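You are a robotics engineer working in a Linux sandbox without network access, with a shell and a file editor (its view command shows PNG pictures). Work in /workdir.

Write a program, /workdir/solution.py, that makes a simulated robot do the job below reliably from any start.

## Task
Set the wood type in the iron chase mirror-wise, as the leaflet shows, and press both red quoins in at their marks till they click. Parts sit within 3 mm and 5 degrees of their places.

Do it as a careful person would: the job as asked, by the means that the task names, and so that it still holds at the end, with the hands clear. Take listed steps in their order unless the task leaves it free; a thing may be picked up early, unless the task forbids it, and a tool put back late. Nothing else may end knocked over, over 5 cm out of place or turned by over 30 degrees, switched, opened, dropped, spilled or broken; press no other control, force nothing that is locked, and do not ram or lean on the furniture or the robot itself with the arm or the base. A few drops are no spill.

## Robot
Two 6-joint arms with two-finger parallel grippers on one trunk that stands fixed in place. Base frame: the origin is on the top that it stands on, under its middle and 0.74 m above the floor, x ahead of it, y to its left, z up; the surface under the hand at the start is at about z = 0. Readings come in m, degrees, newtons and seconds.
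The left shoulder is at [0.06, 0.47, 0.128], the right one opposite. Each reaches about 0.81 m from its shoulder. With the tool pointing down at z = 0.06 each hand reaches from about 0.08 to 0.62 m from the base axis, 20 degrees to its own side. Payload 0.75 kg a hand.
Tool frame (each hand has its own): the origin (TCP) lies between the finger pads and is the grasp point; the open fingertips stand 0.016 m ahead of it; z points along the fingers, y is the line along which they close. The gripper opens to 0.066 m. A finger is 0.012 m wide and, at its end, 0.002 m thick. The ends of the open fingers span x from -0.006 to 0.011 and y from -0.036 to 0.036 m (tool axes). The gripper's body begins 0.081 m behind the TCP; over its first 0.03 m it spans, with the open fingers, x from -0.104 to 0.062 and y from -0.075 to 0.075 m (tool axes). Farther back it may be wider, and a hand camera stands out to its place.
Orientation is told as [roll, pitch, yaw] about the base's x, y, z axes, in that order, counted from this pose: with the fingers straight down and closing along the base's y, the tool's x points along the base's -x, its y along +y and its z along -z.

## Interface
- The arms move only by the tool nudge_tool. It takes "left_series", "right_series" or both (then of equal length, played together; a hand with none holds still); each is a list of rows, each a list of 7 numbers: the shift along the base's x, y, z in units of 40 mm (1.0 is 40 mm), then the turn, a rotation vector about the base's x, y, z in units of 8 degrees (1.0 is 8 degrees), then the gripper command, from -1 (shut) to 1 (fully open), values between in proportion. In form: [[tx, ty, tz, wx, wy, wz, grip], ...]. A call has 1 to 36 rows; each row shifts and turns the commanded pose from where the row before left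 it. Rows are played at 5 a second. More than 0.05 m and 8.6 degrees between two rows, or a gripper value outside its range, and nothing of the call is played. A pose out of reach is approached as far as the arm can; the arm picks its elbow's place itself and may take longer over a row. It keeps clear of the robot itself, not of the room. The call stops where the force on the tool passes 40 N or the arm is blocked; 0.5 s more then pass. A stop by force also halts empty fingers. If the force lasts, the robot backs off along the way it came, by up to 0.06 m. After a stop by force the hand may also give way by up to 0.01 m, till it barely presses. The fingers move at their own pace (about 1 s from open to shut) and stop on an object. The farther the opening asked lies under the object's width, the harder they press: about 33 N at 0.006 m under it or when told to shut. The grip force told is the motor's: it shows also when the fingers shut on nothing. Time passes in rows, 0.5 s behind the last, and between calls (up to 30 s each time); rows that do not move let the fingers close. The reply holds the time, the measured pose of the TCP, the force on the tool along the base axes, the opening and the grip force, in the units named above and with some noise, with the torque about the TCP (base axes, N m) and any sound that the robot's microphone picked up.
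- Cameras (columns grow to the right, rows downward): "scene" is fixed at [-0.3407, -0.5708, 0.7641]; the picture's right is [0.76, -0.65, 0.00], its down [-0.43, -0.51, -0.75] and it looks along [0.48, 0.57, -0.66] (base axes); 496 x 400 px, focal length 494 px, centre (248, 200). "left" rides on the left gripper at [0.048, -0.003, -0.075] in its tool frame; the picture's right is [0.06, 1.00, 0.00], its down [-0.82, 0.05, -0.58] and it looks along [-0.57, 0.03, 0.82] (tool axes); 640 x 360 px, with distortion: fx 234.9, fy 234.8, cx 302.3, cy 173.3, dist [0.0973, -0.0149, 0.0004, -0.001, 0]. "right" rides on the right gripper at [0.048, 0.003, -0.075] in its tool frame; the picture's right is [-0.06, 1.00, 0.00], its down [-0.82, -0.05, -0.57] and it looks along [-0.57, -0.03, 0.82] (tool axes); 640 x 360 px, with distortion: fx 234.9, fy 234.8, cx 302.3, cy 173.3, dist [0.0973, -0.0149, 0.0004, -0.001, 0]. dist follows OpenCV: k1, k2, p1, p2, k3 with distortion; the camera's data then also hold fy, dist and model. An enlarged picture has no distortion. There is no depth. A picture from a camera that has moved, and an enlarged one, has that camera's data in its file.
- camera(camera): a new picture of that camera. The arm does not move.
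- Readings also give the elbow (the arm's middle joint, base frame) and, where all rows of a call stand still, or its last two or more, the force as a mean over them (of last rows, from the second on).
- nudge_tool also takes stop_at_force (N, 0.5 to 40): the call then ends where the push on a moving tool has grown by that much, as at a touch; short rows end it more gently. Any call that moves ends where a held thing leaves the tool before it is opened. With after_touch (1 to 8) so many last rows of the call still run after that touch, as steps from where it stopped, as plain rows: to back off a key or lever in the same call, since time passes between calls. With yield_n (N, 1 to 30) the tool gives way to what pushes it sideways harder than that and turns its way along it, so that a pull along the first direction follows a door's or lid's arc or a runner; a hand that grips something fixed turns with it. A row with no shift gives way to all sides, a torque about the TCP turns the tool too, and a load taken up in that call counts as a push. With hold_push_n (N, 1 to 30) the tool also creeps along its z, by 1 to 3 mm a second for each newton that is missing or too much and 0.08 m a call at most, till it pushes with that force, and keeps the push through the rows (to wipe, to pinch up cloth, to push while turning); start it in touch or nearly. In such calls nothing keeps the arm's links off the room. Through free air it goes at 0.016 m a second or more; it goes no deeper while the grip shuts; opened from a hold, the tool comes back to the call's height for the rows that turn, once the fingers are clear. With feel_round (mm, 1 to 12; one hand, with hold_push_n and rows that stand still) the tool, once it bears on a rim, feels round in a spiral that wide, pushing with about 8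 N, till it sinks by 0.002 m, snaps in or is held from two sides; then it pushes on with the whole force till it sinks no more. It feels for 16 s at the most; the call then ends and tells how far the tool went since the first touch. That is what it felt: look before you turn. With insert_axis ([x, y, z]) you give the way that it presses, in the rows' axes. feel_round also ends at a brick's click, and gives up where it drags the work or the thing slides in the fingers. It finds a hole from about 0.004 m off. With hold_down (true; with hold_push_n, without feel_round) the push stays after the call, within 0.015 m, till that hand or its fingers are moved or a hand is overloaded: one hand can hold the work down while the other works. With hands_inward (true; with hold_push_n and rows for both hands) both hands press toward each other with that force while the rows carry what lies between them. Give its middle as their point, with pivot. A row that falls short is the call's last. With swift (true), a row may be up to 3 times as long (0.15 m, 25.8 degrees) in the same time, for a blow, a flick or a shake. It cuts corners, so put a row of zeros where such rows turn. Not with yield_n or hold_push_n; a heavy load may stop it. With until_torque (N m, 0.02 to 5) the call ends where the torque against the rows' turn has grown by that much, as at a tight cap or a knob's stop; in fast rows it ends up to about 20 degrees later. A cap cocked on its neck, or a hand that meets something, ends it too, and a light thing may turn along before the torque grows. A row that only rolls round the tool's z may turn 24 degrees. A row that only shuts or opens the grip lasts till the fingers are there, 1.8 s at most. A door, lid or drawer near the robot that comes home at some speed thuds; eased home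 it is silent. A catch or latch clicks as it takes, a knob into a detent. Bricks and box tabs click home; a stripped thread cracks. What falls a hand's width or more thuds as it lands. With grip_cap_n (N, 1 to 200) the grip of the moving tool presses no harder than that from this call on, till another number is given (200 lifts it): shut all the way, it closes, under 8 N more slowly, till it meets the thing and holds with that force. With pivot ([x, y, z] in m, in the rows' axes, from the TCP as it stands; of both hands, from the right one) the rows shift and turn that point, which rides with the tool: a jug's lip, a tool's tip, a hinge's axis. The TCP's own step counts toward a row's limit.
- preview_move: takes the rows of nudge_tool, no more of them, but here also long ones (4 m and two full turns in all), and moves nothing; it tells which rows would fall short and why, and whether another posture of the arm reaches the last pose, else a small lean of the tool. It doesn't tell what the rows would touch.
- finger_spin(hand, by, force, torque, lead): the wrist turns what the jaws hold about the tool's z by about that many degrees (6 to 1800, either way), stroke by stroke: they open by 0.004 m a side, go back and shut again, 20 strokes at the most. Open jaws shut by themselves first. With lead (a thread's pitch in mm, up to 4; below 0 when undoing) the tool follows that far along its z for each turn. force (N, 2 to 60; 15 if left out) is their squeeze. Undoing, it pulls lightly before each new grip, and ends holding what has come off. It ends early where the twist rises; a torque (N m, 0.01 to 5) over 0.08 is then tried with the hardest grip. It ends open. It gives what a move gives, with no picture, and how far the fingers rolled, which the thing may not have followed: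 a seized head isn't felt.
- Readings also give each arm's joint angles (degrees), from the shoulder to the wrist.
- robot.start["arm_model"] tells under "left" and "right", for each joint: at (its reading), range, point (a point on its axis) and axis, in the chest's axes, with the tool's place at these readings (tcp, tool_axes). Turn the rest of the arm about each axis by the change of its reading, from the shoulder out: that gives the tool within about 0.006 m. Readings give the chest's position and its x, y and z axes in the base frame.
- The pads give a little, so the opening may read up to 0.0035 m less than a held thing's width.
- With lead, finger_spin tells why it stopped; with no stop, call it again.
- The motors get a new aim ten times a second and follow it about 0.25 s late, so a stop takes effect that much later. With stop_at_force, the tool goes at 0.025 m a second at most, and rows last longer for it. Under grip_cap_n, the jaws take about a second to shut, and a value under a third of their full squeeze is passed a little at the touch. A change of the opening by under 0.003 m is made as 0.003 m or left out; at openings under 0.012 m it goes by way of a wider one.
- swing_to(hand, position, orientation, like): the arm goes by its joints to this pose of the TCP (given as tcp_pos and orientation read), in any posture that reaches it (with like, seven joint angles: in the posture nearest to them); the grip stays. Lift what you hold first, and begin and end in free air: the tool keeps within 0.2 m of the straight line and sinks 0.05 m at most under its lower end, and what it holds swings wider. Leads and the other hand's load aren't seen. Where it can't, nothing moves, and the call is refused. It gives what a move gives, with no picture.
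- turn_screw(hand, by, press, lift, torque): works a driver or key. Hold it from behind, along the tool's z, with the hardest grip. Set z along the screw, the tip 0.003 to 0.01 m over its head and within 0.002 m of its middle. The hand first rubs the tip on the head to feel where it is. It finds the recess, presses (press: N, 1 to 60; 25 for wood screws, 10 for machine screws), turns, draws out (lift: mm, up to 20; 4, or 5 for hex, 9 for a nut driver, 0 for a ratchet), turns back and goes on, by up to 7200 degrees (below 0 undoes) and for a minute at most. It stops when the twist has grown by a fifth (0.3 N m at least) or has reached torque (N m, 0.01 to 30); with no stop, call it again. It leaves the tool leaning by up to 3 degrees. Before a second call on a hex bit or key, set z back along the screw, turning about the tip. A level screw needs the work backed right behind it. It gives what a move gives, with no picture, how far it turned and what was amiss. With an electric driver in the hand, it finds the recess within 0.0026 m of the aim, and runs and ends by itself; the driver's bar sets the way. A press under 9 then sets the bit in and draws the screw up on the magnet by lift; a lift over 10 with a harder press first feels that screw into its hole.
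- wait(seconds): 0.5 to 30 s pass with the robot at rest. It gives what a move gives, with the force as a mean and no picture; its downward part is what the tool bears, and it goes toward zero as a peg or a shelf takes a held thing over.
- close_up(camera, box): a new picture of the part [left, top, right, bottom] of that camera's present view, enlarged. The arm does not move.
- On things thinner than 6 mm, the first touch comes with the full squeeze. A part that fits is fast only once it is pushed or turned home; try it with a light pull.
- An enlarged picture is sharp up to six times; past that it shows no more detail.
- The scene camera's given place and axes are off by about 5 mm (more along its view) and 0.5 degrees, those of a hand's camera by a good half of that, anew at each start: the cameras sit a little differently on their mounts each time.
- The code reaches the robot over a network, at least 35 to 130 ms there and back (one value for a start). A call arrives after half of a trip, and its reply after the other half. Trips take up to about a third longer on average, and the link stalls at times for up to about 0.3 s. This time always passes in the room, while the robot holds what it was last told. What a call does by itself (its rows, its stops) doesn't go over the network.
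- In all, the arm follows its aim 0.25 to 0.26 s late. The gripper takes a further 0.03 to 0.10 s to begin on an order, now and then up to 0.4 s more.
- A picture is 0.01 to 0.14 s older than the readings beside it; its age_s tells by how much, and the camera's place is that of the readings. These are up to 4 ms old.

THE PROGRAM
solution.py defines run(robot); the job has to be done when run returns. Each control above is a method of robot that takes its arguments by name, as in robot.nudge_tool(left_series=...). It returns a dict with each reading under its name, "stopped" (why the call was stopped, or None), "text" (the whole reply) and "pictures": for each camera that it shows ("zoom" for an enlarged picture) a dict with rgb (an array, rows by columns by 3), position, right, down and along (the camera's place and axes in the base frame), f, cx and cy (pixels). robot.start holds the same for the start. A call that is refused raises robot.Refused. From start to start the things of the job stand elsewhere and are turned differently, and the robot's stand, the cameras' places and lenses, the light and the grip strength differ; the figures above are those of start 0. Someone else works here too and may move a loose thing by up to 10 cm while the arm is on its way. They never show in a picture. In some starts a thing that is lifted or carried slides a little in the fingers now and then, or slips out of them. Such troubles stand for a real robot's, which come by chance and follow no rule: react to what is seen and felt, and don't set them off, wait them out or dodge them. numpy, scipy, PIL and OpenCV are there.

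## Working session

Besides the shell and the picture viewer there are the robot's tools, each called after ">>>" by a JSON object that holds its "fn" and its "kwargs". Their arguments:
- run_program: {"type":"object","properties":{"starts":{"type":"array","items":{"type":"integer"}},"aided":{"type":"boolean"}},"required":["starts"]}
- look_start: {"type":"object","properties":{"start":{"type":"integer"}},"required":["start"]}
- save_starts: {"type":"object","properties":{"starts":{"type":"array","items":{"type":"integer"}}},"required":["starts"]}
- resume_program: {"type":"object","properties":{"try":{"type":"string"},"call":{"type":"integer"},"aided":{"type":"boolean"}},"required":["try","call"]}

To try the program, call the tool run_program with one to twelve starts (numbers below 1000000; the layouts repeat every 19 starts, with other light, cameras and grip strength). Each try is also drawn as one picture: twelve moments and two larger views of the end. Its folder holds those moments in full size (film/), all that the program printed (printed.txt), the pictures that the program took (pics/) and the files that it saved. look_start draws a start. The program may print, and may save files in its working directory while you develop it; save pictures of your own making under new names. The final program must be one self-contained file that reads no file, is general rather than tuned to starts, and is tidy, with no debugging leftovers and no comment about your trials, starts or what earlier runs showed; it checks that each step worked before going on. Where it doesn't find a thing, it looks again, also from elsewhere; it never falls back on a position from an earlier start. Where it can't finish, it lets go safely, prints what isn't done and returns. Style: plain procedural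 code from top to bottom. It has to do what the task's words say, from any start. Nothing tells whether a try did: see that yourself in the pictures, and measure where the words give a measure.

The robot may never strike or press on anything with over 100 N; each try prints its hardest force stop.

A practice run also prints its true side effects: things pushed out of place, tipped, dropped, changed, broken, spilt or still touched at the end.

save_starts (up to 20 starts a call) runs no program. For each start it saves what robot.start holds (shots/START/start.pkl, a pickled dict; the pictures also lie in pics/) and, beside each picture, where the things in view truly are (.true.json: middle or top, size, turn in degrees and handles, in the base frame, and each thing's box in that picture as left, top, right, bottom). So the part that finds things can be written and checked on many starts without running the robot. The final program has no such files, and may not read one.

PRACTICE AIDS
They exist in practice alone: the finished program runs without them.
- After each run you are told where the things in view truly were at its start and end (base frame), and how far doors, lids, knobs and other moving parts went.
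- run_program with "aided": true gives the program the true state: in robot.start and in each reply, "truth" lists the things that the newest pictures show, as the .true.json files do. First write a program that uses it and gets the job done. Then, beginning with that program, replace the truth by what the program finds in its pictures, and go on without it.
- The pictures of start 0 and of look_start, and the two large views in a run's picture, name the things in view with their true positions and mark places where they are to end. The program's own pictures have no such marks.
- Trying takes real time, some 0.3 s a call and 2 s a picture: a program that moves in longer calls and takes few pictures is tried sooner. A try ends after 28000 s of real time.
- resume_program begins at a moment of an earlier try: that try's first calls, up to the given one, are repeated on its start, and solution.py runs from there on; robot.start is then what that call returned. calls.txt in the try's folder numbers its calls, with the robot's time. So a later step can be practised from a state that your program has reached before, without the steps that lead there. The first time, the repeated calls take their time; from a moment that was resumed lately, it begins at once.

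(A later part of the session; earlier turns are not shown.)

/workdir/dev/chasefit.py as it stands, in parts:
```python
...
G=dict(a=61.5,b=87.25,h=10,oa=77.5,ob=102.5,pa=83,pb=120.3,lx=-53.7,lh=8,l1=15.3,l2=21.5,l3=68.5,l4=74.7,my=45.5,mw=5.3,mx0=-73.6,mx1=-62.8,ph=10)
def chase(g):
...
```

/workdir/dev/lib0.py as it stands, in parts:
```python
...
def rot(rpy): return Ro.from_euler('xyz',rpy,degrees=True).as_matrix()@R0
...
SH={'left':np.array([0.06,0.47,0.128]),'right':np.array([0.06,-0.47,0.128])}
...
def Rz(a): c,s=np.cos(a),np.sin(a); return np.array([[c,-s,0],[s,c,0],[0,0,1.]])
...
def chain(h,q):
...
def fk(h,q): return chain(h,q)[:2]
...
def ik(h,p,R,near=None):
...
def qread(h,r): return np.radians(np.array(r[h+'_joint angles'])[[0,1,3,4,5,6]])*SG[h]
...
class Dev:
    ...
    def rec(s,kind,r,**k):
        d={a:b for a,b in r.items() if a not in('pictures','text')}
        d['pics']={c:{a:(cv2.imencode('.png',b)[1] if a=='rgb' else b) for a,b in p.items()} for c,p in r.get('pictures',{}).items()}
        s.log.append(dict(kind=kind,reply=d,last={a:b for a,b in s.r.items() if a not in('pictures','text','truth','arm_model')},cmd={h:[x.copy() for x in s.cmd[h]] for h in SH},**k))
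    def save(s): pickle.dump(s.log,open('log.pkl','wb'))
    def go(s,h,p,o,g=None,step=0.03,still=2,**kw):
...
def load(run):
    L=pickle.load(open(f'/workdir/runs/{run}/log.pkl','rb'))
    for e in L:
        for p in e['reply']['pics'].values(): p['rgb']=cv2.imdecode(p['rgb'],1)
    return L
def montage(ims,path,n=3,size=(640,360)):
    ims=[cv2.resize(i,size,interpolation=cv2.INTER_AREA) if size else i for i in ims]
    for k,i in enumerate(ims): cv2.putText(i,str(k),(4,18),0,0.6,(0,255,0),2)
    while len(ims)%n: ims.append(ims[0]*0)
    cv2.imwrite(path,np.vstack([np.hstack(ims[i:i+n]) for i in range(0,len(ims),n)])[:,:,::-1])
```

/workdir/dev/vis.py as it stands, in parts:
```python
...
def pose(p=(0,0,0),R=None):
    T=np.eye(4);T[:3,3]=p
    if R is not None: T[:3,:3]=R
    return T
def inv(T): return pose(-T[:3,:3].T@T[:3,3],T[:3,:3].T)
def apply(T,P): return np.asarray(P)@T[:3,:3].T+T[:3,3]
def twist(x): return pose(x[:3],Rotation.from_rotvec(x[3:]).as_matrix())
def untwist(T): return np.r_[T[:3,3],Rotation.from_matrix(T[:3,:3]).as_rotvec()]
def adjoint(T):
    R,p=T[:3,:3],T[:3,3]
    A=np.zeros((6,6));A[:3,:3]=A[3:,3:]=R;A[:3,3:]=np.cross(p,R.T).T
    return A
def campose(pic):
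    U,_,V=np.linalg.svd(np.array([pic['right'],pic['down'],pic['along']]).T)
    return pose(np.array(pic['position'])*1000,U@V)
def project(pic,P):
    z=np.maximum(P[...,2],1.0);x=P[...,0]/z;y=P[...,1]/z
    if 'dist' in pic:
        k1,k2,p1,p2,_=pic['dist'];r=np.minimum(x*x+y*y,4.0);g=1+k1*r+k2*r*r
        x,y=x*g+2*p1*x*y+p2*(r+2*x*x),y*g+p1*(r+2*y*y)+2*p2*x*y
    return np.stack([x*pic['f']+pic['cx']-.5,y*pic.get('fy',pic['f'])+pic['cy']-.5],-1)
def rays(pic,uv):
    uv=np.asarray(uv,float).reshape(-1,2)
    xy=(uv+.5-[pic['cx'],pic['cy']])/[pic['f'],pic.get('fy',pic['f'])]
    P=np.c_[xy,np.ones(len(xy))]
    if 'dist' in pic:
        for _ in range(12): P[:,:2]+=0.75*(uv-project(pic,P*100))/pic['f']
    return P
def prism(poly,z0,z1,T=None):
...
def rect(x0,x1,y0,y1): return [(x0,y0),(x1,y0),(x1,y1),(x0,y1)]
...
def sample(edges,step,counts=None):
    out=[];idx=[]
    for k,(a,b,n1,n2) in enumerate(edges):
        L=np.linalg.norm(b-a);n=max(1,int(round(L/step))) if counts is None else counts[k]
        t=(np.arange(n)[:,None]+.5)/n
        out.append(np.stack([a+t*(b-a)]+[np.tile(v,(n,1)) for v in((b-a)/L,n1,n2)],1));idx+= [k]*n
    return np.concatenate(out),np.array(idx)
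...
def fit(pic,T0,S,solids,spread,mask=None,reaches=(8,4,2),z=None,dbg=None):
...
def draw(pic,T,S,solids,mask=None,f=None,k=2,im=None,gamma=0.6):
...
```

View /workdir/view/a.png

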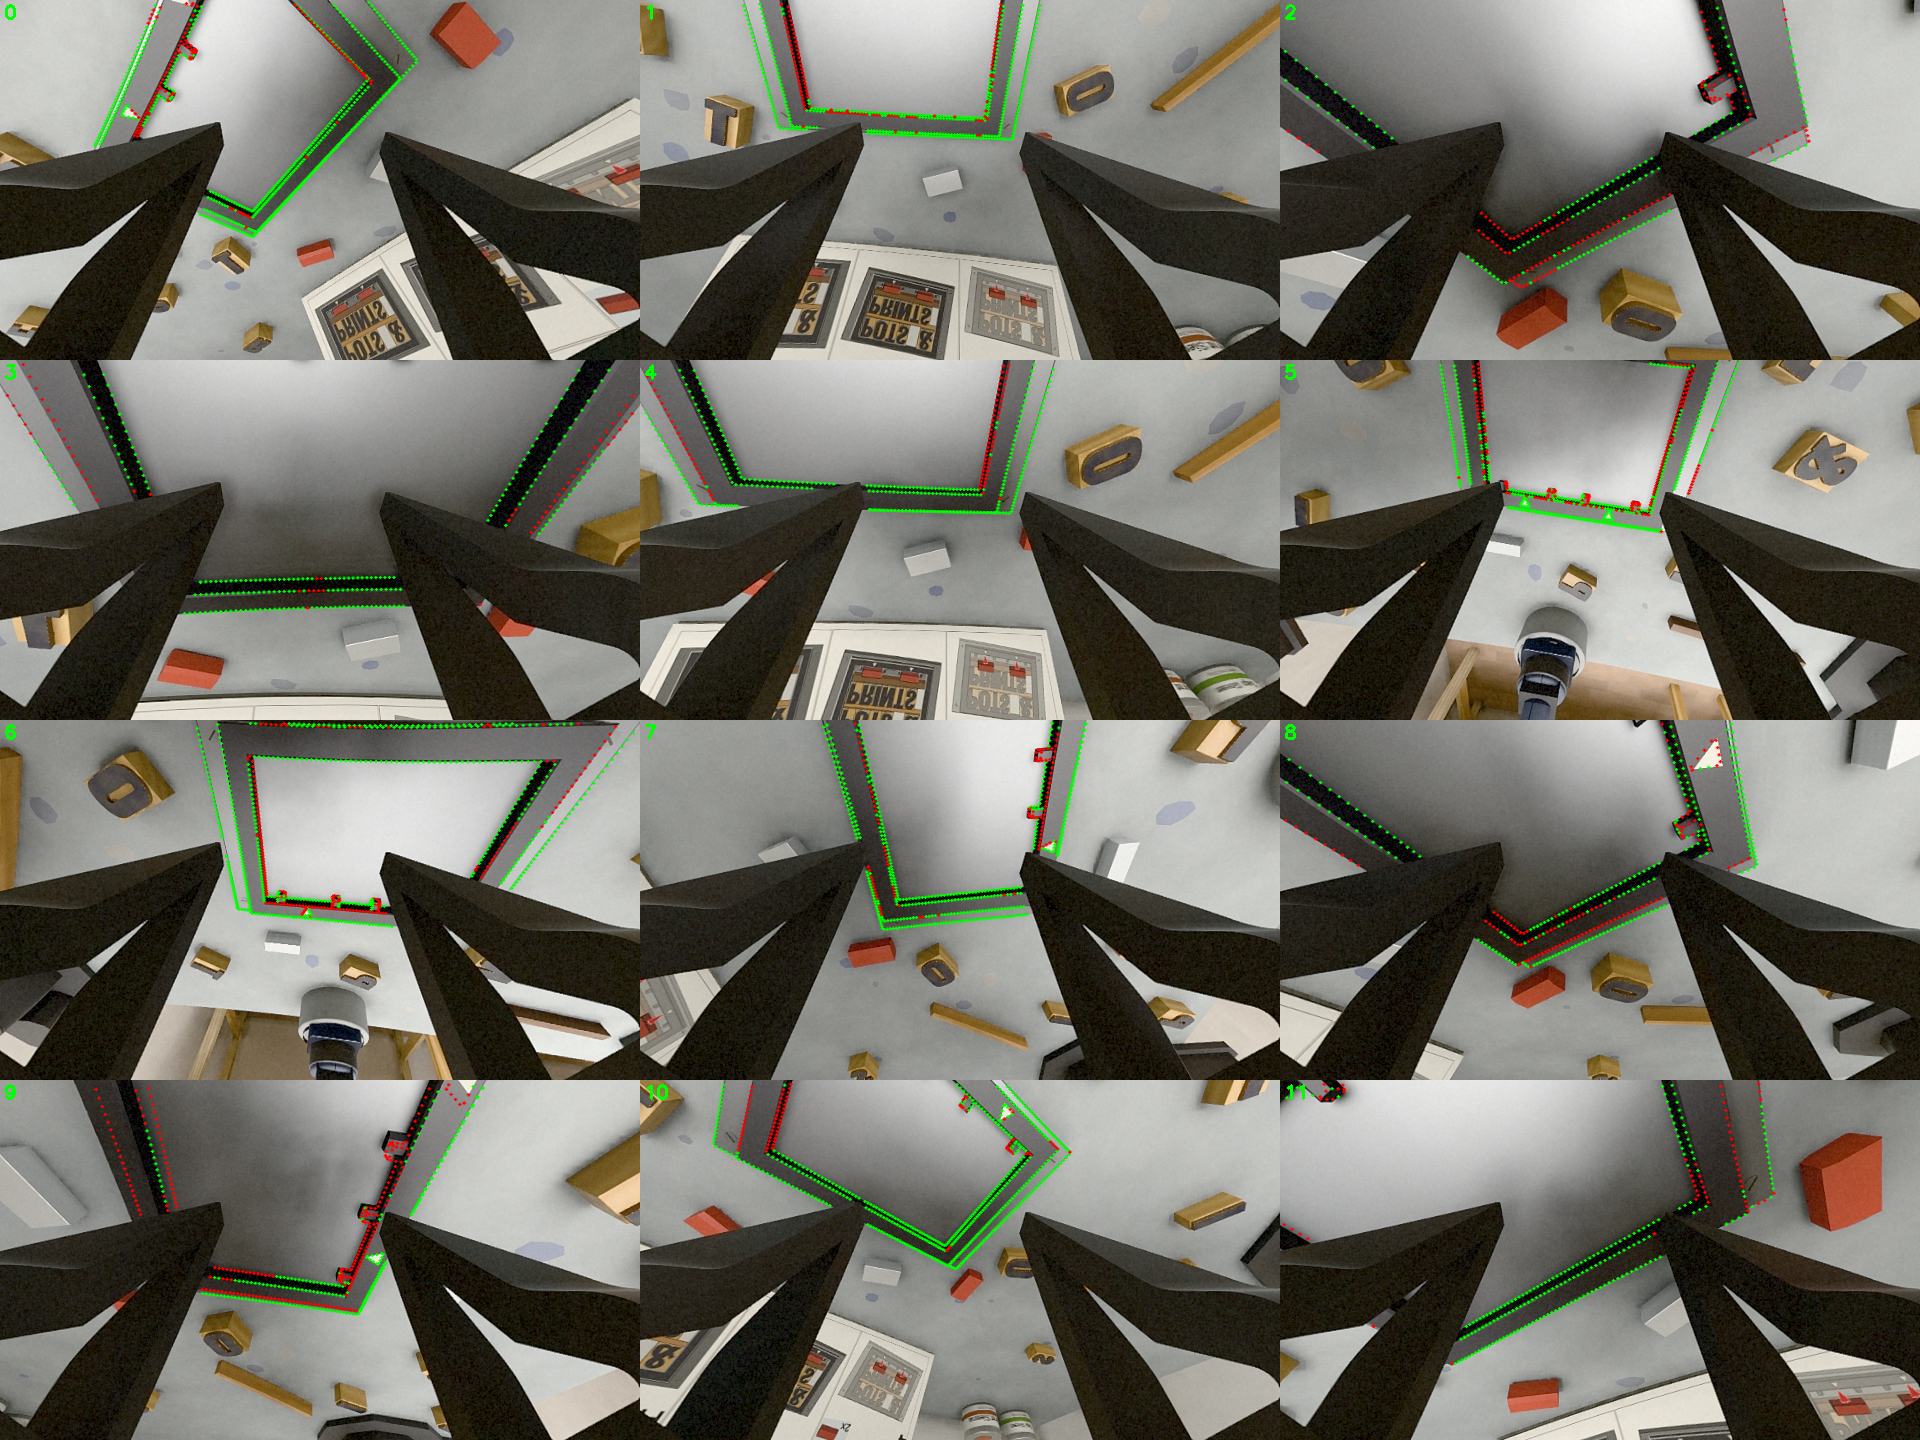

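```bash
cd /workdir; cat > dev/bundle.py <<'E'
import sys; sys.path.insert(0,'/workdir/dev')
from chasefit import *
from chasefit import G
L=load('005_start0');masks=pickle.load(open('dev/masks.pkl','rb'));F=pickle.load(open('dev/fits5.pkl','rb'))
items=[];k=0
for i,e in enumerate(L):
    if e['kind']=='cam' and e['c']!='scene' and k<72:
        pic=e['reply']['pics'][e['c']];items.append([pic,masks[e['c']],F[k]['T'],k])
        z=L[i+1]['reply']['pics']['zoom'];h,w=z['rgb'].shape[:2]
        uv=project(pic,rays(z,np.mgrid[:h,:w][::-1].reshape(2,-1).T)*100).astype(np.float32).reshape(h,w,2)
        m=cv2.remap(masks[e['c']].astype(np.uint8),uv[...,0],uv[...,1],cv2.INTER_NEAREST)>0
        items.append([z,m,F[k]['T'],k]);k+=1
G['pb']=120
keys=[k for k in G if k!='pb']
_,E=chase(G);S,idx=sample(E,3);counts=np.bincount(idx)
for it in range(7):
    solids,E=chase(G);S,_=sample(E,3,counts)
    dS=[sample(chase({**G,k:G[k]+0.01})[1],3,counts)[0][:,0] for k in keys]
    A=np.eye(len(keys))*0.1;B=np.zeros(len(keys));sh=[];res=[]
    for m in items:
        pic,mask,T,_=m
        spread=adjoint(inv(T))@np.diag([6,6,6,.05,.05,.05])
        f=fit(pic,T,S,solids,spread,mask,(8,5) if it<3 else (5,3));m[2]=T=f['T'];sh.append(f['share'])
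        if f['share']<0.4: continue
        V=S[f['vis'],0];n=f['n'];uv=project(pic,apply(T,V));r=f['at']-(uv*n).sum(1);w=f['w']
        Jp=np.stack([((project(pic,apply(T@twist(c*0.01),V))-uv)*n).sum(1)*100 for c in spread.T],1)
        Jg=np.stack([((project(pic,apply(T,d[f['vis']]))-uv)*n).sum(1)*100 for d in dS],1)
        Hp=np.linalg.inv(Jp.T@(Jp*w[:,None])+np.eye(6)*0.1);X=Jg.T@(Jp*w[:,None])
        A+=Jg.T@(Jg*w[:,None])-X@Hp@X.T;B+=Jg.T@(w*r)-X@Hp@(Jp.T@(w*r));res.append(np.sqrt((w*r*r).sum()/w.sum()))
    d=np.linalg.solve(A,B)
    for k,x in zip(keys,d): G[k]+=x*1.3
    print(it,np.mean(sh).round(3),np.mean(res).round(3),{k:round(float(v),2) for k,v in G.items()})
pickle.dump((G,[(m[2],m[3]) for m in items]),open('dev/b5.pkl','wb'))
ims=[]
for k in (17,19,47,39):
    pic,mask,T,_=items[k];f=fit(pic,T,S,solids,adjoint(inv(T))@np.diag([6,6,6,.05,.05,.05]),mask,(3,2));ims.append(draw(pic,f['T'],S,solids,f=f,k=1.5))
montage(ims,'view/a.png',2,(960,540))
E
time python3 dev/bundle.py
```

```text
0 0.669 0.516 {'a': 61.33, 'b': 86.74, 'h': 10.37, 'oa': 77.4, 'ob': 102.55, 'pa': 82.85, 'pb': 120.0, 'lx': -53.46, 'lh': 8.46, 'l1': 15.01, 'l2': 21.2, 'l3': 68.27, 'l4': 74.66, 'my': 45.37, 'mw': 5.28, 'mx0': -73.79, 'mx1': -63.73, 'ph': 10.0}
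1 0.732 0.443 {'a': 61.35, 'b': 86.6, 'h': 10.18, 'oa': 77.51, 'ob': 102.66, 'pa': 82.77, 'pb': 120.0, 'lx': -53.2, 'lh': 8.21, 'l1': 14.91, 'l2': 20.87, 'l3': 68.13, 'l4': 74.74, 'my': 45.41, 'mw': 5.31, 'mx0': -74.04, 'mx1': -64.38, 'ph': 10.0}
2 0.755 0.407 {'a': 61.34, 'b': 86.57, 'h': 10.14, 'oa': 77.54, 'ob': 102.65, 'pa': 82.69, 'pb': 120.0, 'lx': -52.84, 'lh': 7.85, 'l1': 14.9, 'l2': 20.65, 'l3': 68.02, 'l4': 74.9, 'my': 45.41, 'mw': 5.32, 'mx0': -74.06, 'mx1': -64.49, 'ph': 10.0}
3 0.701 0.318 {'a': 61.27, 'b': 86.5, 'h': 9.96, 'oa': 77.53, 'ob': 102.67, 'pa': 82.55, 'pb': 120.0, 'lx': -52.55, 'lh': 7.19, 'l1': 14.93, 'l2': 20.62, 'l3': 67.73, 'l4': 75.05, 'my': 45.4, 'mw': 5.32, 'mx0': -74.05, 'mx1': -64.45, 'ph': 10.0}
4 0.728 0.293 {'a': 61.25, 'b': 86.48, 'h': 9.96, 'oa': 77.53, 'ob': 102.65, 'pa': 82.48, 'pb': 120.0, 'lx': -52.41, 'lh': 6.75, 'l1': 14.97, 'l2': 20.65, 'l3': 67.53, 'l4': 75.17, 'my': 45.37, 'mw': 5.32, 'mx0': -74.04, 'mx1': -64.46, 'ph': 10.0}
5 0.734 0.288 {'a': 61.26, 'b': 86.48, 'h': 9.96, 'oa': 77.53, 'ob': 102.65, 'pa': 82.45, 'pb': 120.0, 'lx': -52.38, 'lh': 6.75, 'l1': 14.98, 'l2': 20.66, 'l3': 67.47, 'l4': 75.15, 'my': 45.37, 'mw': 5.31, 'mx0': -74.04, 'mx1': -64.47, 'ph': 10.0}
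6 0.735 0.288 {'a': 61.26, 'b': 86.48, 'h': 9.95, 'oa': 77.53, 'ob': 102.65, 'pa': 82.44, 'pb': 120.0, 'lx': -52.38, 'lh': 6.74, 'l1': 14.98, 'l2': 20.67, 'l3': 67.46, 'l4': 75.15, 'my': 45.37, 'mw': 5.31, 'mx0': -74.04, 'mx1': -64.47, 'ph': 10.0}
real	0m13.593s
user	0m12.965s
sys	0m0.775s
```

View /workdir/view/a.png

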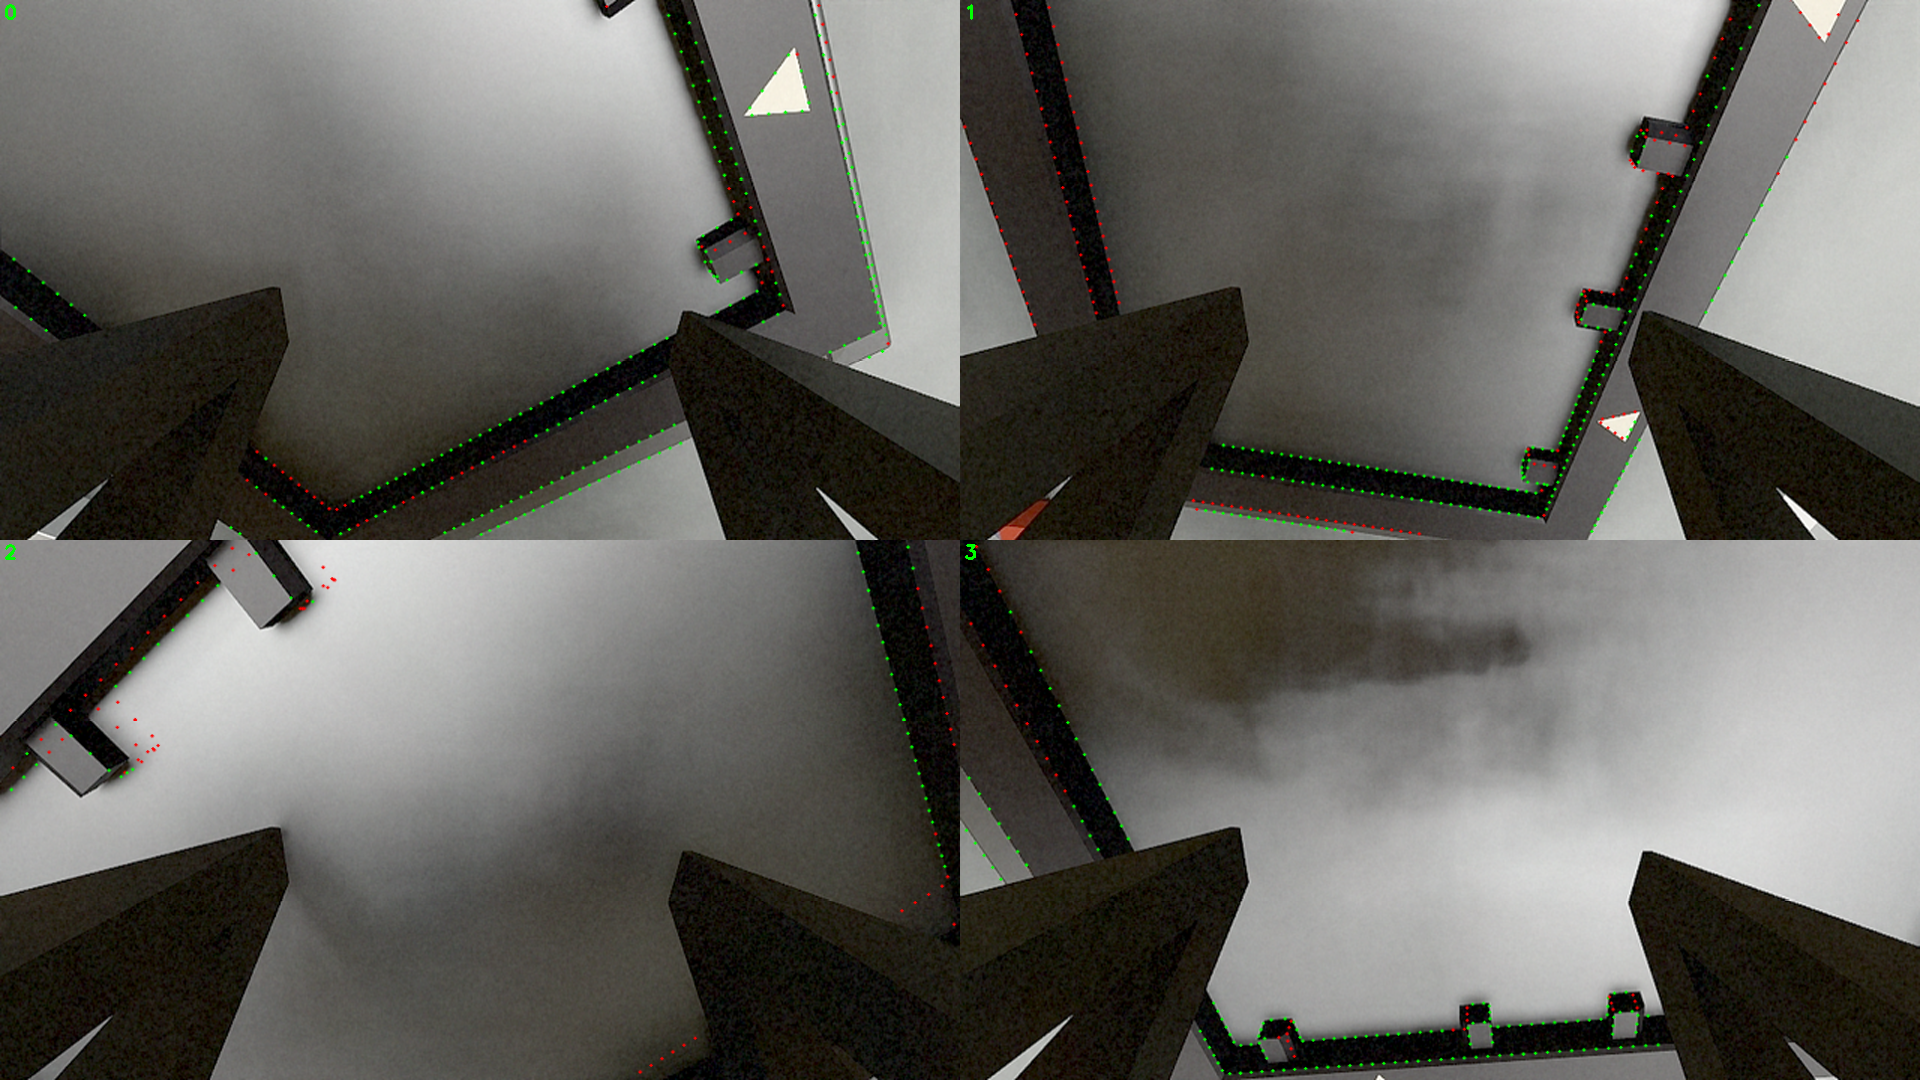

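```bash
cd /workdir; cat > dev/kinfit.py <<'E'
import sys; sys.path.insert(0,'/workdir/dev')
from lib0 import *
from vis import *
from scipy.optimize import least_squares
def tool_read(h,r): return pose(np.array(r[h+'_tcp_pos'])*1000,rot(r[h+'_orientation']))
def FK(h,q):
    p,R=fk(h,q);return pose(p*1000,R)
def mounts(L):
    M={}
    for h in SH:
        X=[inv(tool_read(h,e['last']))@campose(e['reply']['pics'][h]) for e in L if e['kind']=='cam' and e['c']==h]
        M[h]=X[0]@twist(np.mean([untwist(inv(X[0])@x) for x in X],0))
    return M
def gravity(h,q):
    p,R,P,A=chain(h,q)
    pts=[((P[1]+P[2])/2,0.8,2),((P[2]+P[3])/2,0.7,3),(P[3]+R[:,2]*0.08-R[:,0]*0.01,0.85,6)]
    return np.array([sum(np.cross(c-P[j],[0,0,-9.81*m])@A[j] for c,m,n in pts if j<n) for j in range(6)])
if __name__=='__main__':
    L=load('005_start0');G,Ts=pickle.load(open('dev/b5.pkl','rb'));Ts=[t for t,k in Ts[::2]]
    M=mounts(L);print(M)
    D=[]
    for i,e in enumerate(L):
        if e['kind']=='cam' and e['c']!='scene' and len(D)<72:
            h=e['c'];T=campose(e['reply']['pics'][h])@inv(M[h]);q=ik(h,T[:3,3]/1000,T[:3,:3])
            prev=[x for x in L[:i] if x['kind']=='move'][-2]
            D.append((h,q,Ts[len(D)],q-ik(h,*e['cmd'][h]),np.sign(q-qread(h,prev['reply'])),q-qread(h,e['last'])))
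    print(np.degrees(np.std([d[5] for d in D],0)),np.degrees(np.mean([d[5] for d in D],0)))
    for feat in ('none','grav','dir','err','grav+dir','grav+err'):
        def res(x):
            W=pose([293+x[0],12+x[1],10],Rz(x[2]/100));out=[]
            for h,q,T,e,s,_ in D:
                y=x[3:33] if h=='left' else x[33:]
                dq=y[:6]/100
                if 'grav' in feat: dq=dq+y[12:18]/100*gravity(h,q)
                if 'dir' in feat: dq=dq+y[18:24]/100*s
                if 'err' in feat: dq=dq+y[24:30]*e
                C=FK(h,q+dq)@M[h]@twist(y[6:12]/[1,1,1,100,100,100])
                r=untwist(T@inv(W)@C@inv(M[h])@pose([0,0,0])@M[h]);r=untwist(inv(M[h]@T@inv(W)@C@inv(M[h])));out.append(r*[1,1,1,200,200,200])
            return np.r_[np.concatenate(out),x*0.05]
        s=least_squares(res,np.zeros(63),loss='cauchy',f_scale=0.7)
        r=s.fun[:-63].reshape(-1,6)
        print(feat,'mad',np.median(np.abs(r),0)*1.48,'chase',s.x[:3])
        for y in(s.x[3:33],s.x[33:]): print('  off',np.degrees(y[:6]/100).round(2),'mount',y[6:12].round(2),'g',np.degrees(y[12:18]/100).round(2),'dir',np.degrees(y[18:24]/100).round(2),'err',y[24:].round(2))
E
time python3 dev/kinfit.py
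```

```text
{'left': array([[  0.0589,  -0.8167,  -0.5741,  47.6861],
       [  0.9983,   0.0484,   0.0336,  -2.6938],
       [  0.0003,  -0.5751,   0.8181, -75.4698],
       [  0.    ,   0.    ,   0.    ,   1.    ]]), 'right': array([[ -0.0606,  -0.8167,  -0.5738,  47.7737],
       [  0.9982,  -0.0498,  -0.0345,   2.6887],
       [ -0.0004,  -0.5749,   0.8182, -74.7277],
       [  0.    ,   0.    ,   0.    ,   1.    ]])}Traceback (most recent call last):
  File "/workdir/dev/kinfit.py", line 26, in <module>
    D.append((h,q,Ts[len(D)],q-ik(h,*e['cmd'][h]),np.sign(q-qread(h,prev['reply'])),q-qread(h,e['last'])))
                             ~^~~~~~~~~~~~~~~~~~~
TypeError: unsupported operand type(s) for -: 'NoneType' and 'float'

real	0m1.034s
user	0m1.066s
sys	0m0.124s
```

```bash
cd /workdir; python3 - <<'E'
import re
s=open('dev/kinfit.py').read()
s=s.replace("q=ik(h,T[:3,3]/1000,T[:3,:3])\n","q=qread(h,e['last'])\n            for _ in range(2):\n                F=FK(h,q);J=jac(h,q)*np.array([1e4,1e4,1e4,1e4,1e4,1e4])[:,None];r=np.r_[(T[:3,3]-F[:3,3])/1000,Ro.from_matrix(T[:3,:3]@F[:3,:3].T).as_rotvec()]*1e4\n                q=q+np.linalg.solve(J.T@J+np.eye(6)*1e6,J.T@r+1e6*(qread(h,e['last'])-q))\n")
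open('dev/kinfit.py','w').write(s)
E
time python3 dev/kinfit.py | tail -21
```

```text
       [ -0.0004,  -0.5749,   0.8182, -74.7277],
       [  0.    ,   0.    ,   0.    ,   1.    ]])}
[0.0751 0.0621 0.0891 0.0783 0.0669 0.1235] [ 0.0321  0.0069 -0.0171 -0.0012 -0.0107  0.0357]
none mad [0.2769 0.5026 0.5125 0.5291 0.5268 0.4098] chase [-10.9241  -9.6985   0.7068]
  off [ 0.8   0.46 -0.18 -0.05  2.73  1.92] mount [ 1.21 -3.54  3.14 -0.81 -1.75  2.  ] g [-0.  0.  0. -0.  0.  0.] dir [-0.  0.  0. -0. -0.  0.] err [ 0. -0.  0.  0.  0.  0.]
  off [ 0.09 -0.49  0.52  1.12 -0.88  0.49] mount [ 1.44 -0.74 -2.15 -0.92 -0.36 -0.06] g [0. 0. 0. 0. 0. 0.] dir [0. 0. 0. 0. 0. 0.] err [0. 0. 0. 0. 0. 0.]
grav mad [0.3181 0.4486 0.4351 0.555  0.5467 0.3239] chase [-11.643   -9.4996   0.8432]
  off [ 0.74  0.21  0.14 -0.05  2.8   1.84] mount [ 1.18 -4.04  3.93 -0.86 -1.7   1.91] g [-0.    0.01 -0.07  0.89  0.4   2.25] dir [-0.  0. -0.  0. -0.  0.] err [ 0.  0. -0. -0. -0. -0.]
  off [ 0.17 -0.59  0.87  1.1  -0.77  0.48] mount [ 1.45 -1.06 -1.56 -0.94 -0.36 -0.07] g [ 0.    0.01 -0.12  0.62  0.37 -6.63] dir [0. 0. 0. 0. 0. 0.] err [0. 0. 0. 0. 0. 0.]
dir mad [0.3266 0.4316 0.4339 0.4524 0.4725 0.3638] chase [-11.0668 -10.0845   0.6751]
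  off [ 0.77  0.52 -0.26 -0.05  2.75  1.91] mount [ 1.2  -3.46  2.98 -0.8  -1.74  1.99] g [-0. -0. -0. -0.  0. -0.] dir [-0.02 -0.02 -0.02 -0.01 -0.03  0.04] err [-0.  0. -0.  0.  0.  0.]
  off [ 0.08 -0.6   0.63  1.11 -0.88  0.49] mount [ 1.4  -0.99 -1.78 -0.92 -0.38 -0.05] g [ 0.  0. -0.  0. -0. -0.] dir [ 0.02 -0.01 -0.02 -0.02 -0.04 -0.02] err [0. 0. 0. 0. 0. 0.]
err mad [0.2993 0.4859 0.4483 0.5186 0.5031 0.3621] chase [-10.7852  -9.9139   0.6891]
  off [ 0.8   0.51 -0.28 -0.03  2.72  1.93] mount [ 1.24 -3.5   2.92 -0.73 -1.73  2.02] g [-0.  0. -0.  0. -0. -0.] dir [ 0.  0.  0. -0.  0. -0.] err [-0.01  0.01 -0.02 -0.01  0.01  0.04]
  off [ 0.06 -0.54  0.56  1.12 -0.9   0.49] mount [ 1.48 -0.9  -2.2  -0.85 -0.33 -0.06] g [-0. -0. -0. -0.  0. -0.] dir [ 0.  0. -0. -0. -0.  0.] err [-0.04  0.02 -0.01  0.05  0.02 -0.09]
grav+dir mad [0.3426 0.3801 0.3986 0.5002 0.4959 0.3107] chase [-11.6488  -9.9388   0.7721]
  off [ 0.72  0.24  0.24 -0.05  2.79  1.85] mount [ 1.19 -3.84  3.59 -0.84 -1.7   1.92] g [-0.    0.02 -0.13  0.76  0.27  1.5 ] dir [-0.02 -0.02 -0.02  0.   -0.03  0.03] err [ 0.  0.  0.  0. -0. -0.]
  off [ 0.14 -0.75  1.1   1.11 -0.79  0.49] mount [ 1.41 -1.24 -1.28 -0.94 -0.38 -0.05] g [ 0.    0.01 -0.15  0.51  0.46 -6.07] dir [ 0.03 -0.01 -0.03 -0.01 -0.04 -0.02] err [0. 0. 0. 0. 0. 0.]
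grav+err mad [0.2491 0.4516 0.4102 0.4489 0.5856 0.296 ] chase [-11.5244  -9.6567   0.773 ]
  off [ 0.74 -0.    0.18 -0.02  2.79  1.87] mount [ 1.2  -3.98  3.79 -0.82 -1.7   1.94] g [-0.    0.04 -0.1   0.63  0.74  2.74] dir [-0. -0. -0.  0. -0. -0.] err [-0.03  0.01 -0.01 -0.03  0.01  0.03]
  off [ 0.15 -0.7   0.87  1.11 -0.85  0.5 ] mount [ 1.47 -0.98 -1.89 -0.9  -0.35 -0.05] g [-0.    0.02 -0.09  0.4   0.07 -8.08] dir [ 0.  0. -0.  0. -0. -0.] err [-0.04  0.02 -0.01  0.01  0.   -0.1 ]
real	3m8.490s
user	3m20.666s
sys	0m0.215s
```

```bash
cd /workdir; cat > dev/bundle2.py <<'E'
import sys; sys.path.insert(0,'/workdir/dev')
from kinfit import *
G={'a': 61.26,'an':61.26, 'b': 86.48, 'h': 9.95, 'oa': 77.53,'oan':77.53, 'ob': 102.65, 'pa': 82.44, 'pb': 120.0, 'lx': -52.38, 'lh': 9.0, 'l1': 14.98, 'l2': 21.5, 'l3': 68.5, 'l4': 75.15, 'my': 45.37, 'mw': 5.31, 'mx0': -74.04, 'mx1': -64.47, 'ph': 10.0,'cx':1.5,'cz':3,'lc':2,'lz':4}
YZX=pose(R=np.array([[0,0,1],[1,0,0],[0,1,0.]]))   # polygon in (y,z), drawn out along x
XZY=pose(R=np.array([[1,0,0],[0,0,-1],[0,1,0.]]))  # polygon in (x,z), drawn out along -y
def chase(g):
    a,an,b,h=g['a'],g['an'],g['b'],g['h'];E=[]
    solids=[prism(r,-1,h)[0] for r in(rect(a,g['oa'],-g['ob'],g['ob']),rect(-g['oan'],g['oa'],b,g['ob']),rect(-g['oan'],g['oa'],-g['ob'],-b))]
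    s,e=prism([(-g['oan'],0),(-an,0),(-an,h-g['cz']),(-an-g['cx'],h),(-g['oan'],h)],-b,b,XZY);solids.append(s);E.append(e[12:14])
    e=prism(rect(-an,a,-b,b),0,h)[1];e[:,2]*=-1;e[4:8,3]=e[4:8,2];E.append(e[[0,1,2,4,5,6,7]])
    e=prism(rect(-g['oan'],g['oa'],-g['ob'],g['ob']),0,h)[1];e[4:8,3]=e[4:8,2];E.append(e[:8])
    s,e=prism(rect(-g['pa'],g['pa'],-g['pb'],g['pb']),-g['ph'],0);E.append(e[:8]);solids.append(s)
    lh,lc,lz=g['lh'],g['lc'],g['lz']
    for y0,y1 in((g['l1'],g['l2']),(g['l4'],g['l3']),(-g['l1'],-g['l2']),(-g['l4'],-g['l3'])):
        sg=np.sign(y1-y0);poly=[(y0,0),(y1,0),(y1,lh-lz),(y1-sg*lc,lh),(y0,lh)][::int(sg)]
        s,e=prism(poly,-an,g['lx'],YZX);solids.append(s);E.append(e[[0,1,2,3,4,10,11,12,13,14]])
    for y in(g['my'],-g['my']):
        E.append(prism([(g['mx0'],y+g['mw']),(g['mx0'],y-g['mw']),(g['mx1'],y)],h-1,h+.1)[1][:3])
    return solids,np.concatenate(E)
def getq(h,pic,last,M):
    T=campose(pic)@inv(M[h]);q=qread(h,last)
    for _ in range(2):
        F=FK(h,q);J=jac(h,q)*1e4;r=np.r_[(T[:3,3]-F[:3,3])/1000,Ro.from_matrix(T[:3,:3]@F[:3,:3].T).as_rotvec()]*1e4
        q=q+np.linalg.solve(J.T@J+np.eye(6)*1e6,J.T@r+1e6*(qread(h,last)-q))
    return q
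def calib(h,M,qs,Ts,W0,extra=None):
    k=0 if extra is None else extra.shape[2]
    def model(x,i):
        dq=x[3:9]/100+(extra[i]@x[15:]/100 if k else 0)
        return inv(FK(h,qs[i]+dq)@M@twist(x[9:15]/[1,1,1,100,100,100]))@pose(W0+[x[0],x[1],0],Rz(x[2]/100))
    x=np.zeros(15+k);n=len(qs)
    res=lambda x:np.array([untwist(M@Ts[i]@inv(model(x,i))@inv(M))*[1,1,1,200,200,200] for i in range(n)])
    for it in range(3):
        r=res(x);J=np.stack([(res(x+0.01*e)-r).ravel()*100 for e in np.eye(len(x))],1);dx=np.zeros(len(x))
        for j in range(8):
            rr=(r.ravel()+J@dx).reshape(-1,6);w=np.repeat(1/(1+(rr**2).sum(1)/(1 if it or j else 1e4)),6)
            dx=-np.linalg.solve(J.T@(J*w[:,None])+np.eye(len(x))*0.003,J.T@(w*r.ravel())+0.003*x)
        x+=dx
    return x,res(x),[model(x,i) for i in range(n)]
if __name__=='__main__':
    L=load('005_start0');masks=pickle.load(open('dev/masks.pkl','rb'));_,Ts=pickle.load(open('dev/b5.pkl','rb'));M=mounts(L)
    items=[];k=0
    for i,e in enumerate(L):
        if e['kind']=='cam' and e['c']!='scene' and k<72:
            pic=e['reply']['pics'][e['c']];q=getq(e['c'],pic,e['last'],M);items.append([pic,masks[e['c']],Ts[2*k][0],q,e])
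            z=L[i+1]['reply']['pics']['zoom'];h,w=z['rgb'].shape[:2]
            uv=project(pic,rays(z,np.mgrid[:h,:w][::-1].reshape(2,-1).T)*100).astype(np.float32).reshape(h,w,2)
            m=cv2.remap(masks[e['c']].astype(np.uint8),uv[...,0],uv[...,1],cv2.INTER_NEAREST)>0
            items.append([z,m,Ts[2*k+1][0],getq(e['c'],z,e['last'],M),e]);k+=1
    keys=[k for k in G if k!='pb']
    _,E=chase(G);S,idx=sample(E,3);counts=np.bincount(idx)
    for it in range(10):
        if it in(0,4,8):
            for h,part in(('left',items[:72]),('right',items[72:])):
                x,r,Tm=calib(h,M[h],[m[3] for m in part],[m[2] for m in part],np.array([282,2,10.]))
                print(h,x.round(2),np.median(np.abs(r),0).round(2)*1.48)
                for m,T in zip(part,Tm): m[2]=T
        solids,E=chase(G);S,_=sample(E,3,counts)
        dS=[sample(chase({**G,k:G[k]+0.01})[1],3,counts)[0][:,0] for k in keys]
        A=np.eye(len(keys))*0.1;B=np.zeros(len(keys));sh=[];res=[]
        for m in items:
            pic,mask,T=m[:3]
            spread=adjoint(inv(T))@np.diag([1,1,1,.005,.005,.005])
            f=fit(pic,T,S,solids,spread,mask,(8,5) if it<3 else (5,3));m[2]=T=f['T'];sh.append(f['share'])
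            if f['share']<0.4: continue
            V=S[f['vis'],0];n=f['n'];uv=project(pic,apply(T,V));r=f['at']-(uv*n).sum(1);w=f['w']
            Jp=np.stack([((project(pic,apply(T@twist(c*0.01),V))-uv)*n).sum(1)*100 for c in spread.T],1)
            Jg=np.stack([((project(pic,apply(T,d[f['vis']]))-uv)*n).sum(1)*100 for d in dS],1)
            Hp=np.linalg.inv(Jp.T@(Jp*w[:,None])+np.eye(6)*0.1);X=Jg.T@(Jp*w[:,None])
            A+=Jg.T@(Jg*w[:,None])-X@Hp@X.T;B+=Jg.T@(w*r)-X@Hp@(Jp.T@(w*r));res.append(np.sqrt((w*r*r).sum()/w.sum()))
        d=np.linalg.solve(A,B)
        for k,x in zip(keys,d): G[k]+=x*1.3
        if it%3==0:print(it,np.mean(sh).round(3),np.min(sh).round(2),np.mean(res).round(3),{k:round(float(v),2) for k,v in G.items()})
    pickle.dump((G,[(m[2],m[3],m[3]-ik(m[4]['c'],*m[4]['cmd'][m[4]['c']])) for m in items],M),open('dev/b6.pkl','wb'))
    ims=[]
    for k in (17,19,47,39):
        pic,mask,T=items[k][:3];f=fit(pic,T,S,solids,adjoint(inv(T))@np.diag([1,1,1,.005,.005,.005]),mask,(3,2));ims.append(draw(pic,f['T'],S,solids,f=f,k=1.5))
    montage(ims,'view/a.png',2,(960,540))
E
time python3 dev/bundle2.py
```

```text
left [-0.46  0.03  0.77  1.29  0.81 -0.28 -0.09  4.74  3.18  1.23 -3.4   2.87 -0.83 -1.75  1.94] [0.3404 0.4884 0.4292 0.5624 0.5624 0.3108]
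right [ 0.39  0.45  0.7   0.11 -0.71  0.74  1.97 -1.49  0.82  1.47 -0.43 -2.56 -0.95 -0.35 -0.11] [0.3256 0.518  0.4884 0.5032 0.518  0.3996]
0 0.76 0.42 0.371 {'a': 61.23, 'an': 61.31, 'b': 86.55, 'h': 10.04, 'oa': 77.51, 'oan': 77.59, 'ob': 102.67, 'pa': 82.53, 'pb': 120.0, 'lx': -52.41, 'lh': 7.73, 'l1': 14.97, 'l2': 21.63, 'l3': 68.26, 'l4': 75.01, 'my': 45.41, 'mw': 5.33, 'mx0': -74.11, 'mx1': -64.57, 'ph': 10.0, 'cx': 1.66, 'cz': 3.33, 'lc': 1.37, 'lz': 3.69}
3 0.736 0.43 0.293 {'a': 61.12, 'an': 61.37, 'b': 86.47, 'h': 9.96, 'oa': 77.39, 'oan': 77.69, 'ob': 102.65, 'pa': 82.51, 'pb': 120.0, 'lx': -52.54, 'lh': 6.72, 'l1': 14.99, 'l2': 22.5, 'l3': 67.63, 'l4': 75.15, 'my': 45.36, 'mw': 5.33, 'mx0': -74.2, 'mx1': -64.61, 'ph': 10.0, 'cx': 1.67, 'cz': 6.6, 'lc': 1.84, 'lz': 2.33}
left [-0.37 -0.28  1.05  1.27  0.87 -0.37 -0.1   4.75  3.04  1.25 -3.29  2.69 -0.81 -1.71  1.79] [0.37   0.3256 0.3108 0.4588 0.4292 0.2368]
right [ 0.46  0.61  0.61  0.18 -0.73  0.73  1.91 -1.5   0.91  1.5  -0.38 -2.61 -0.93 -0.39 -0.04] [0.3108 0.3404 0.4884 0.3996 0.37   0.2664]
6 0.767 0.54 0.275 {'a': 61.12, 'an': 61.39, 'b': 86.47, 'h': 9.98, 'oa': 77.37, 'oan': 77.65, 'ob': 102.64, 'pa': 82.52, 'pb': 120.0, 'lx': -52.54, 'lh': 6.72, 'l1': 14.99, 'l2': 22.63, 'l3': 67.52, 'l4': 75.16, 'my': 45.34, 'mw': 5.32, 'mx0': -74.16, 'mx1': -64.58, 'ph': 10.0, 'cx': 1.61, 'cz': 10.21, 'lc': 1.96, 'lz': 1.91}
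left [-0.3  -0.35  0.92  1.23  0.95 -0.42 -0.05  4.74  3.1   1.27 -3.22  2.61 -0.83 -1.74  1.82] [0.3848 0.3404 0.4144 0.518  0.4884 0.2072]
right [ 0.46  0.65  0.51  0.19 -0.73  0.74  1.89 -1.52  0.98  1.52 -0.43 -2.49 -0.93 -0.42  0.01] [0.2664 0.4144 0.4292 0.4292 0.37   0.2664]
9 0.767 0.54 0.277 {'a': 61.17, 'an': 61.33, 'b': 86.47, 'h': 9.96, 'oa': 77.42, 'oan': 77.6, 'ob': 102.65, 'pa': 82.55, 'pb': 120.0, 'lx': -52.5, 'lh': 6.7, 'l1': 14.98, 'l2': 22.63, 'l3': 67.52, 'l4': 75.17, 'my': 45.35, 'mw': 5.33, 'mx0': -74.12, 'mx1': -64.53, 'ph': 10.0, 'cx': 1.63, 'cz': 10.21, 'lc': 1.96, 'lz': 1.9}
real	0m20.979s
user	0m20.352s
sys	0m0.754s
```

View /workdir/view/a.png

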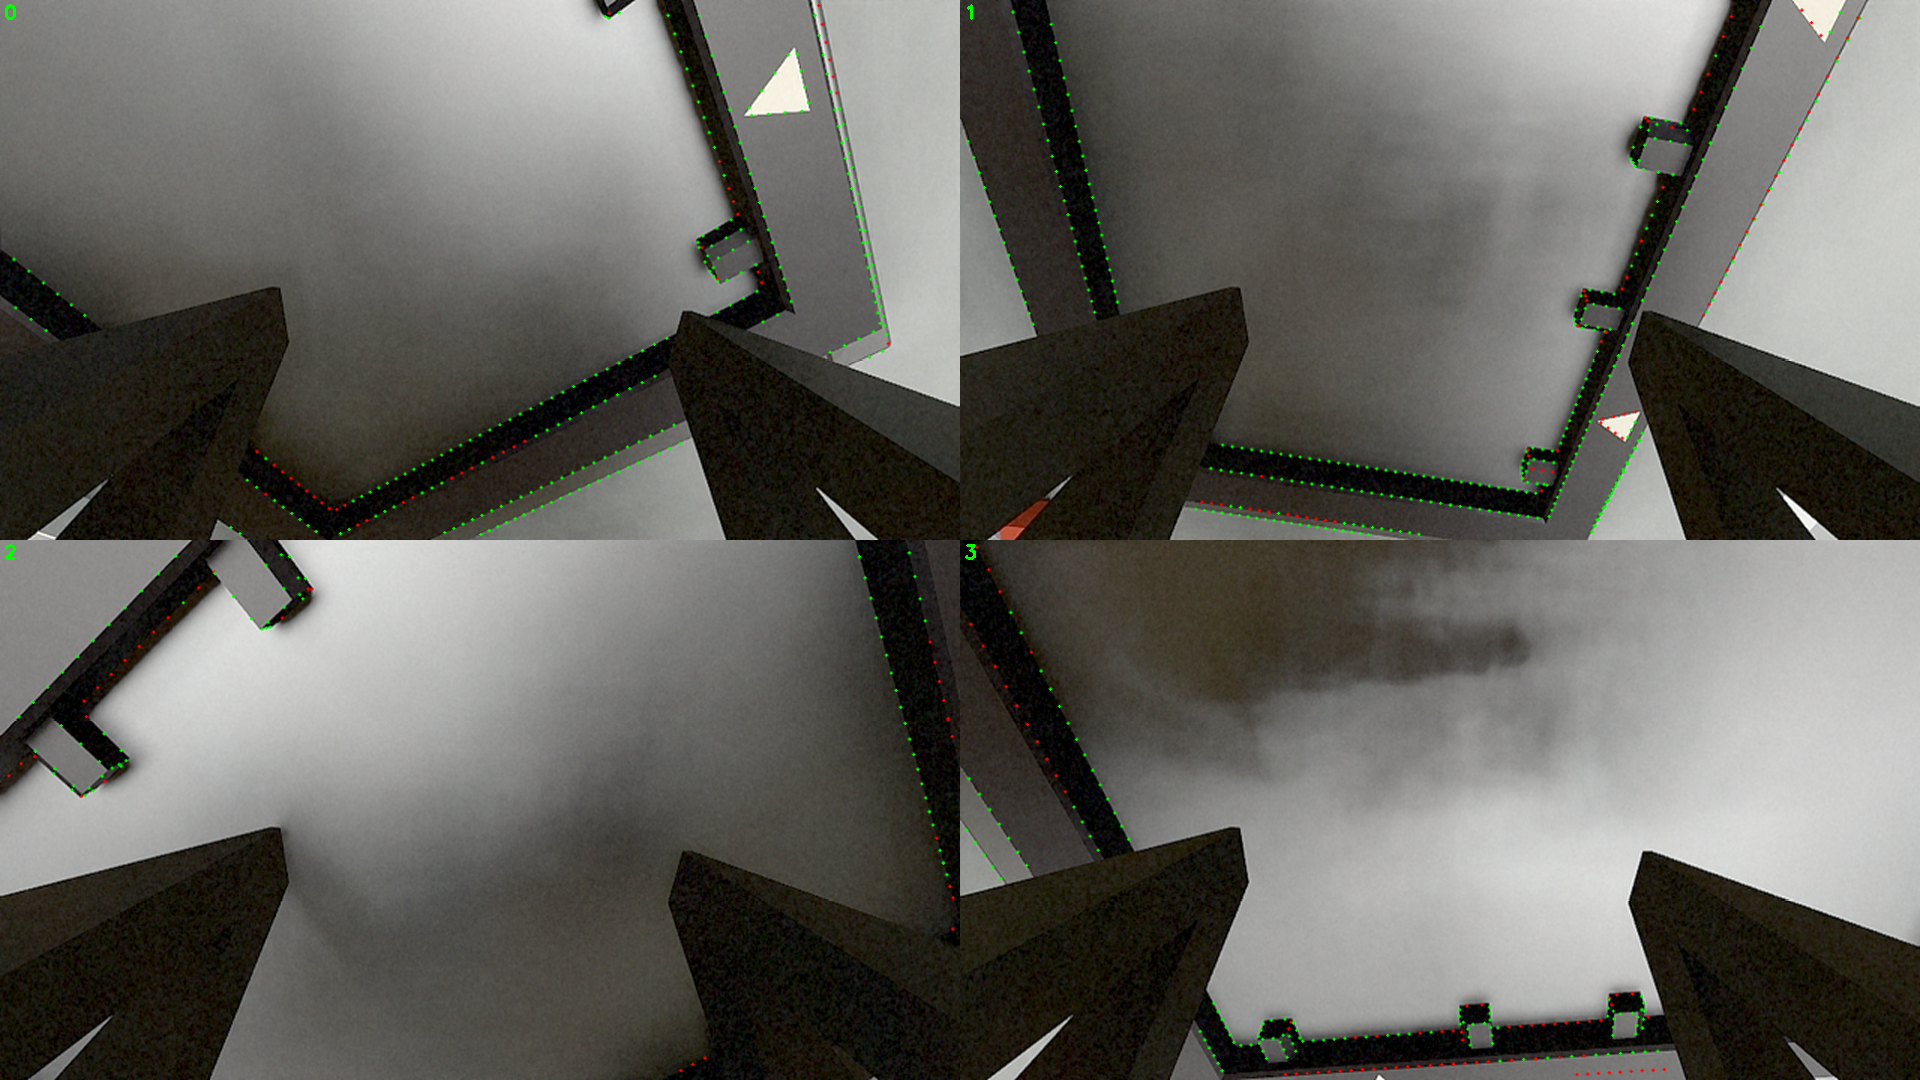

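```bash
cd /workdir; cat > solution.py <<'E'
import sys; sys.path.insert(0,'/workdir/dev')
from lib0 import *
def run(robot):
    d=Dev(robot);d.verbose=False
    h='left'
    def show(tag):
        r=d.r;q=ik(h,*d.cmd[h])
        print(tag,'cmd',(d.cmd[h][0]*1000).round(1),'err',((np.array(r[h+'_tcp_pos'])-d.cmd[h][0])*1000).round(1),'dq',np.degrees(qread(h,r)-q).round(2),'F',r[h+'_wrist_force'],r['time_s'])
    p=np.array([0.29,0.0,0.08])
    d.go(h,p,[0,0,0]);show('arr')
    d.go(h,p,[0,0,-90]);show('yaw-90')
    for t in(1,2,5,10):
        d.r=robot.wait(seconds=t);d.rec('wait',d.r);show('wait')
    for ax in(2,0,1):
        for s in [2]*12+[-2]*16+[2]*4:
            p=p.copy();p[ax]+=s/1000
            d.go(h,p,[0,0,-90],still=0);show('ax%d'%ax)
    d.go(h,p,[0,0,0]);show('yaw0')
    d.go(h,p,[0,0,90]);show('yaw90')
    for t in(1,2,5,10):
        d.r=robot.wait(seconds=t);d.rec('wait',d.r);show('wait')
    d.go(h,p,[0,0,0]);show('yaw0')
    d.save()
E
```

```text
(no output)
```

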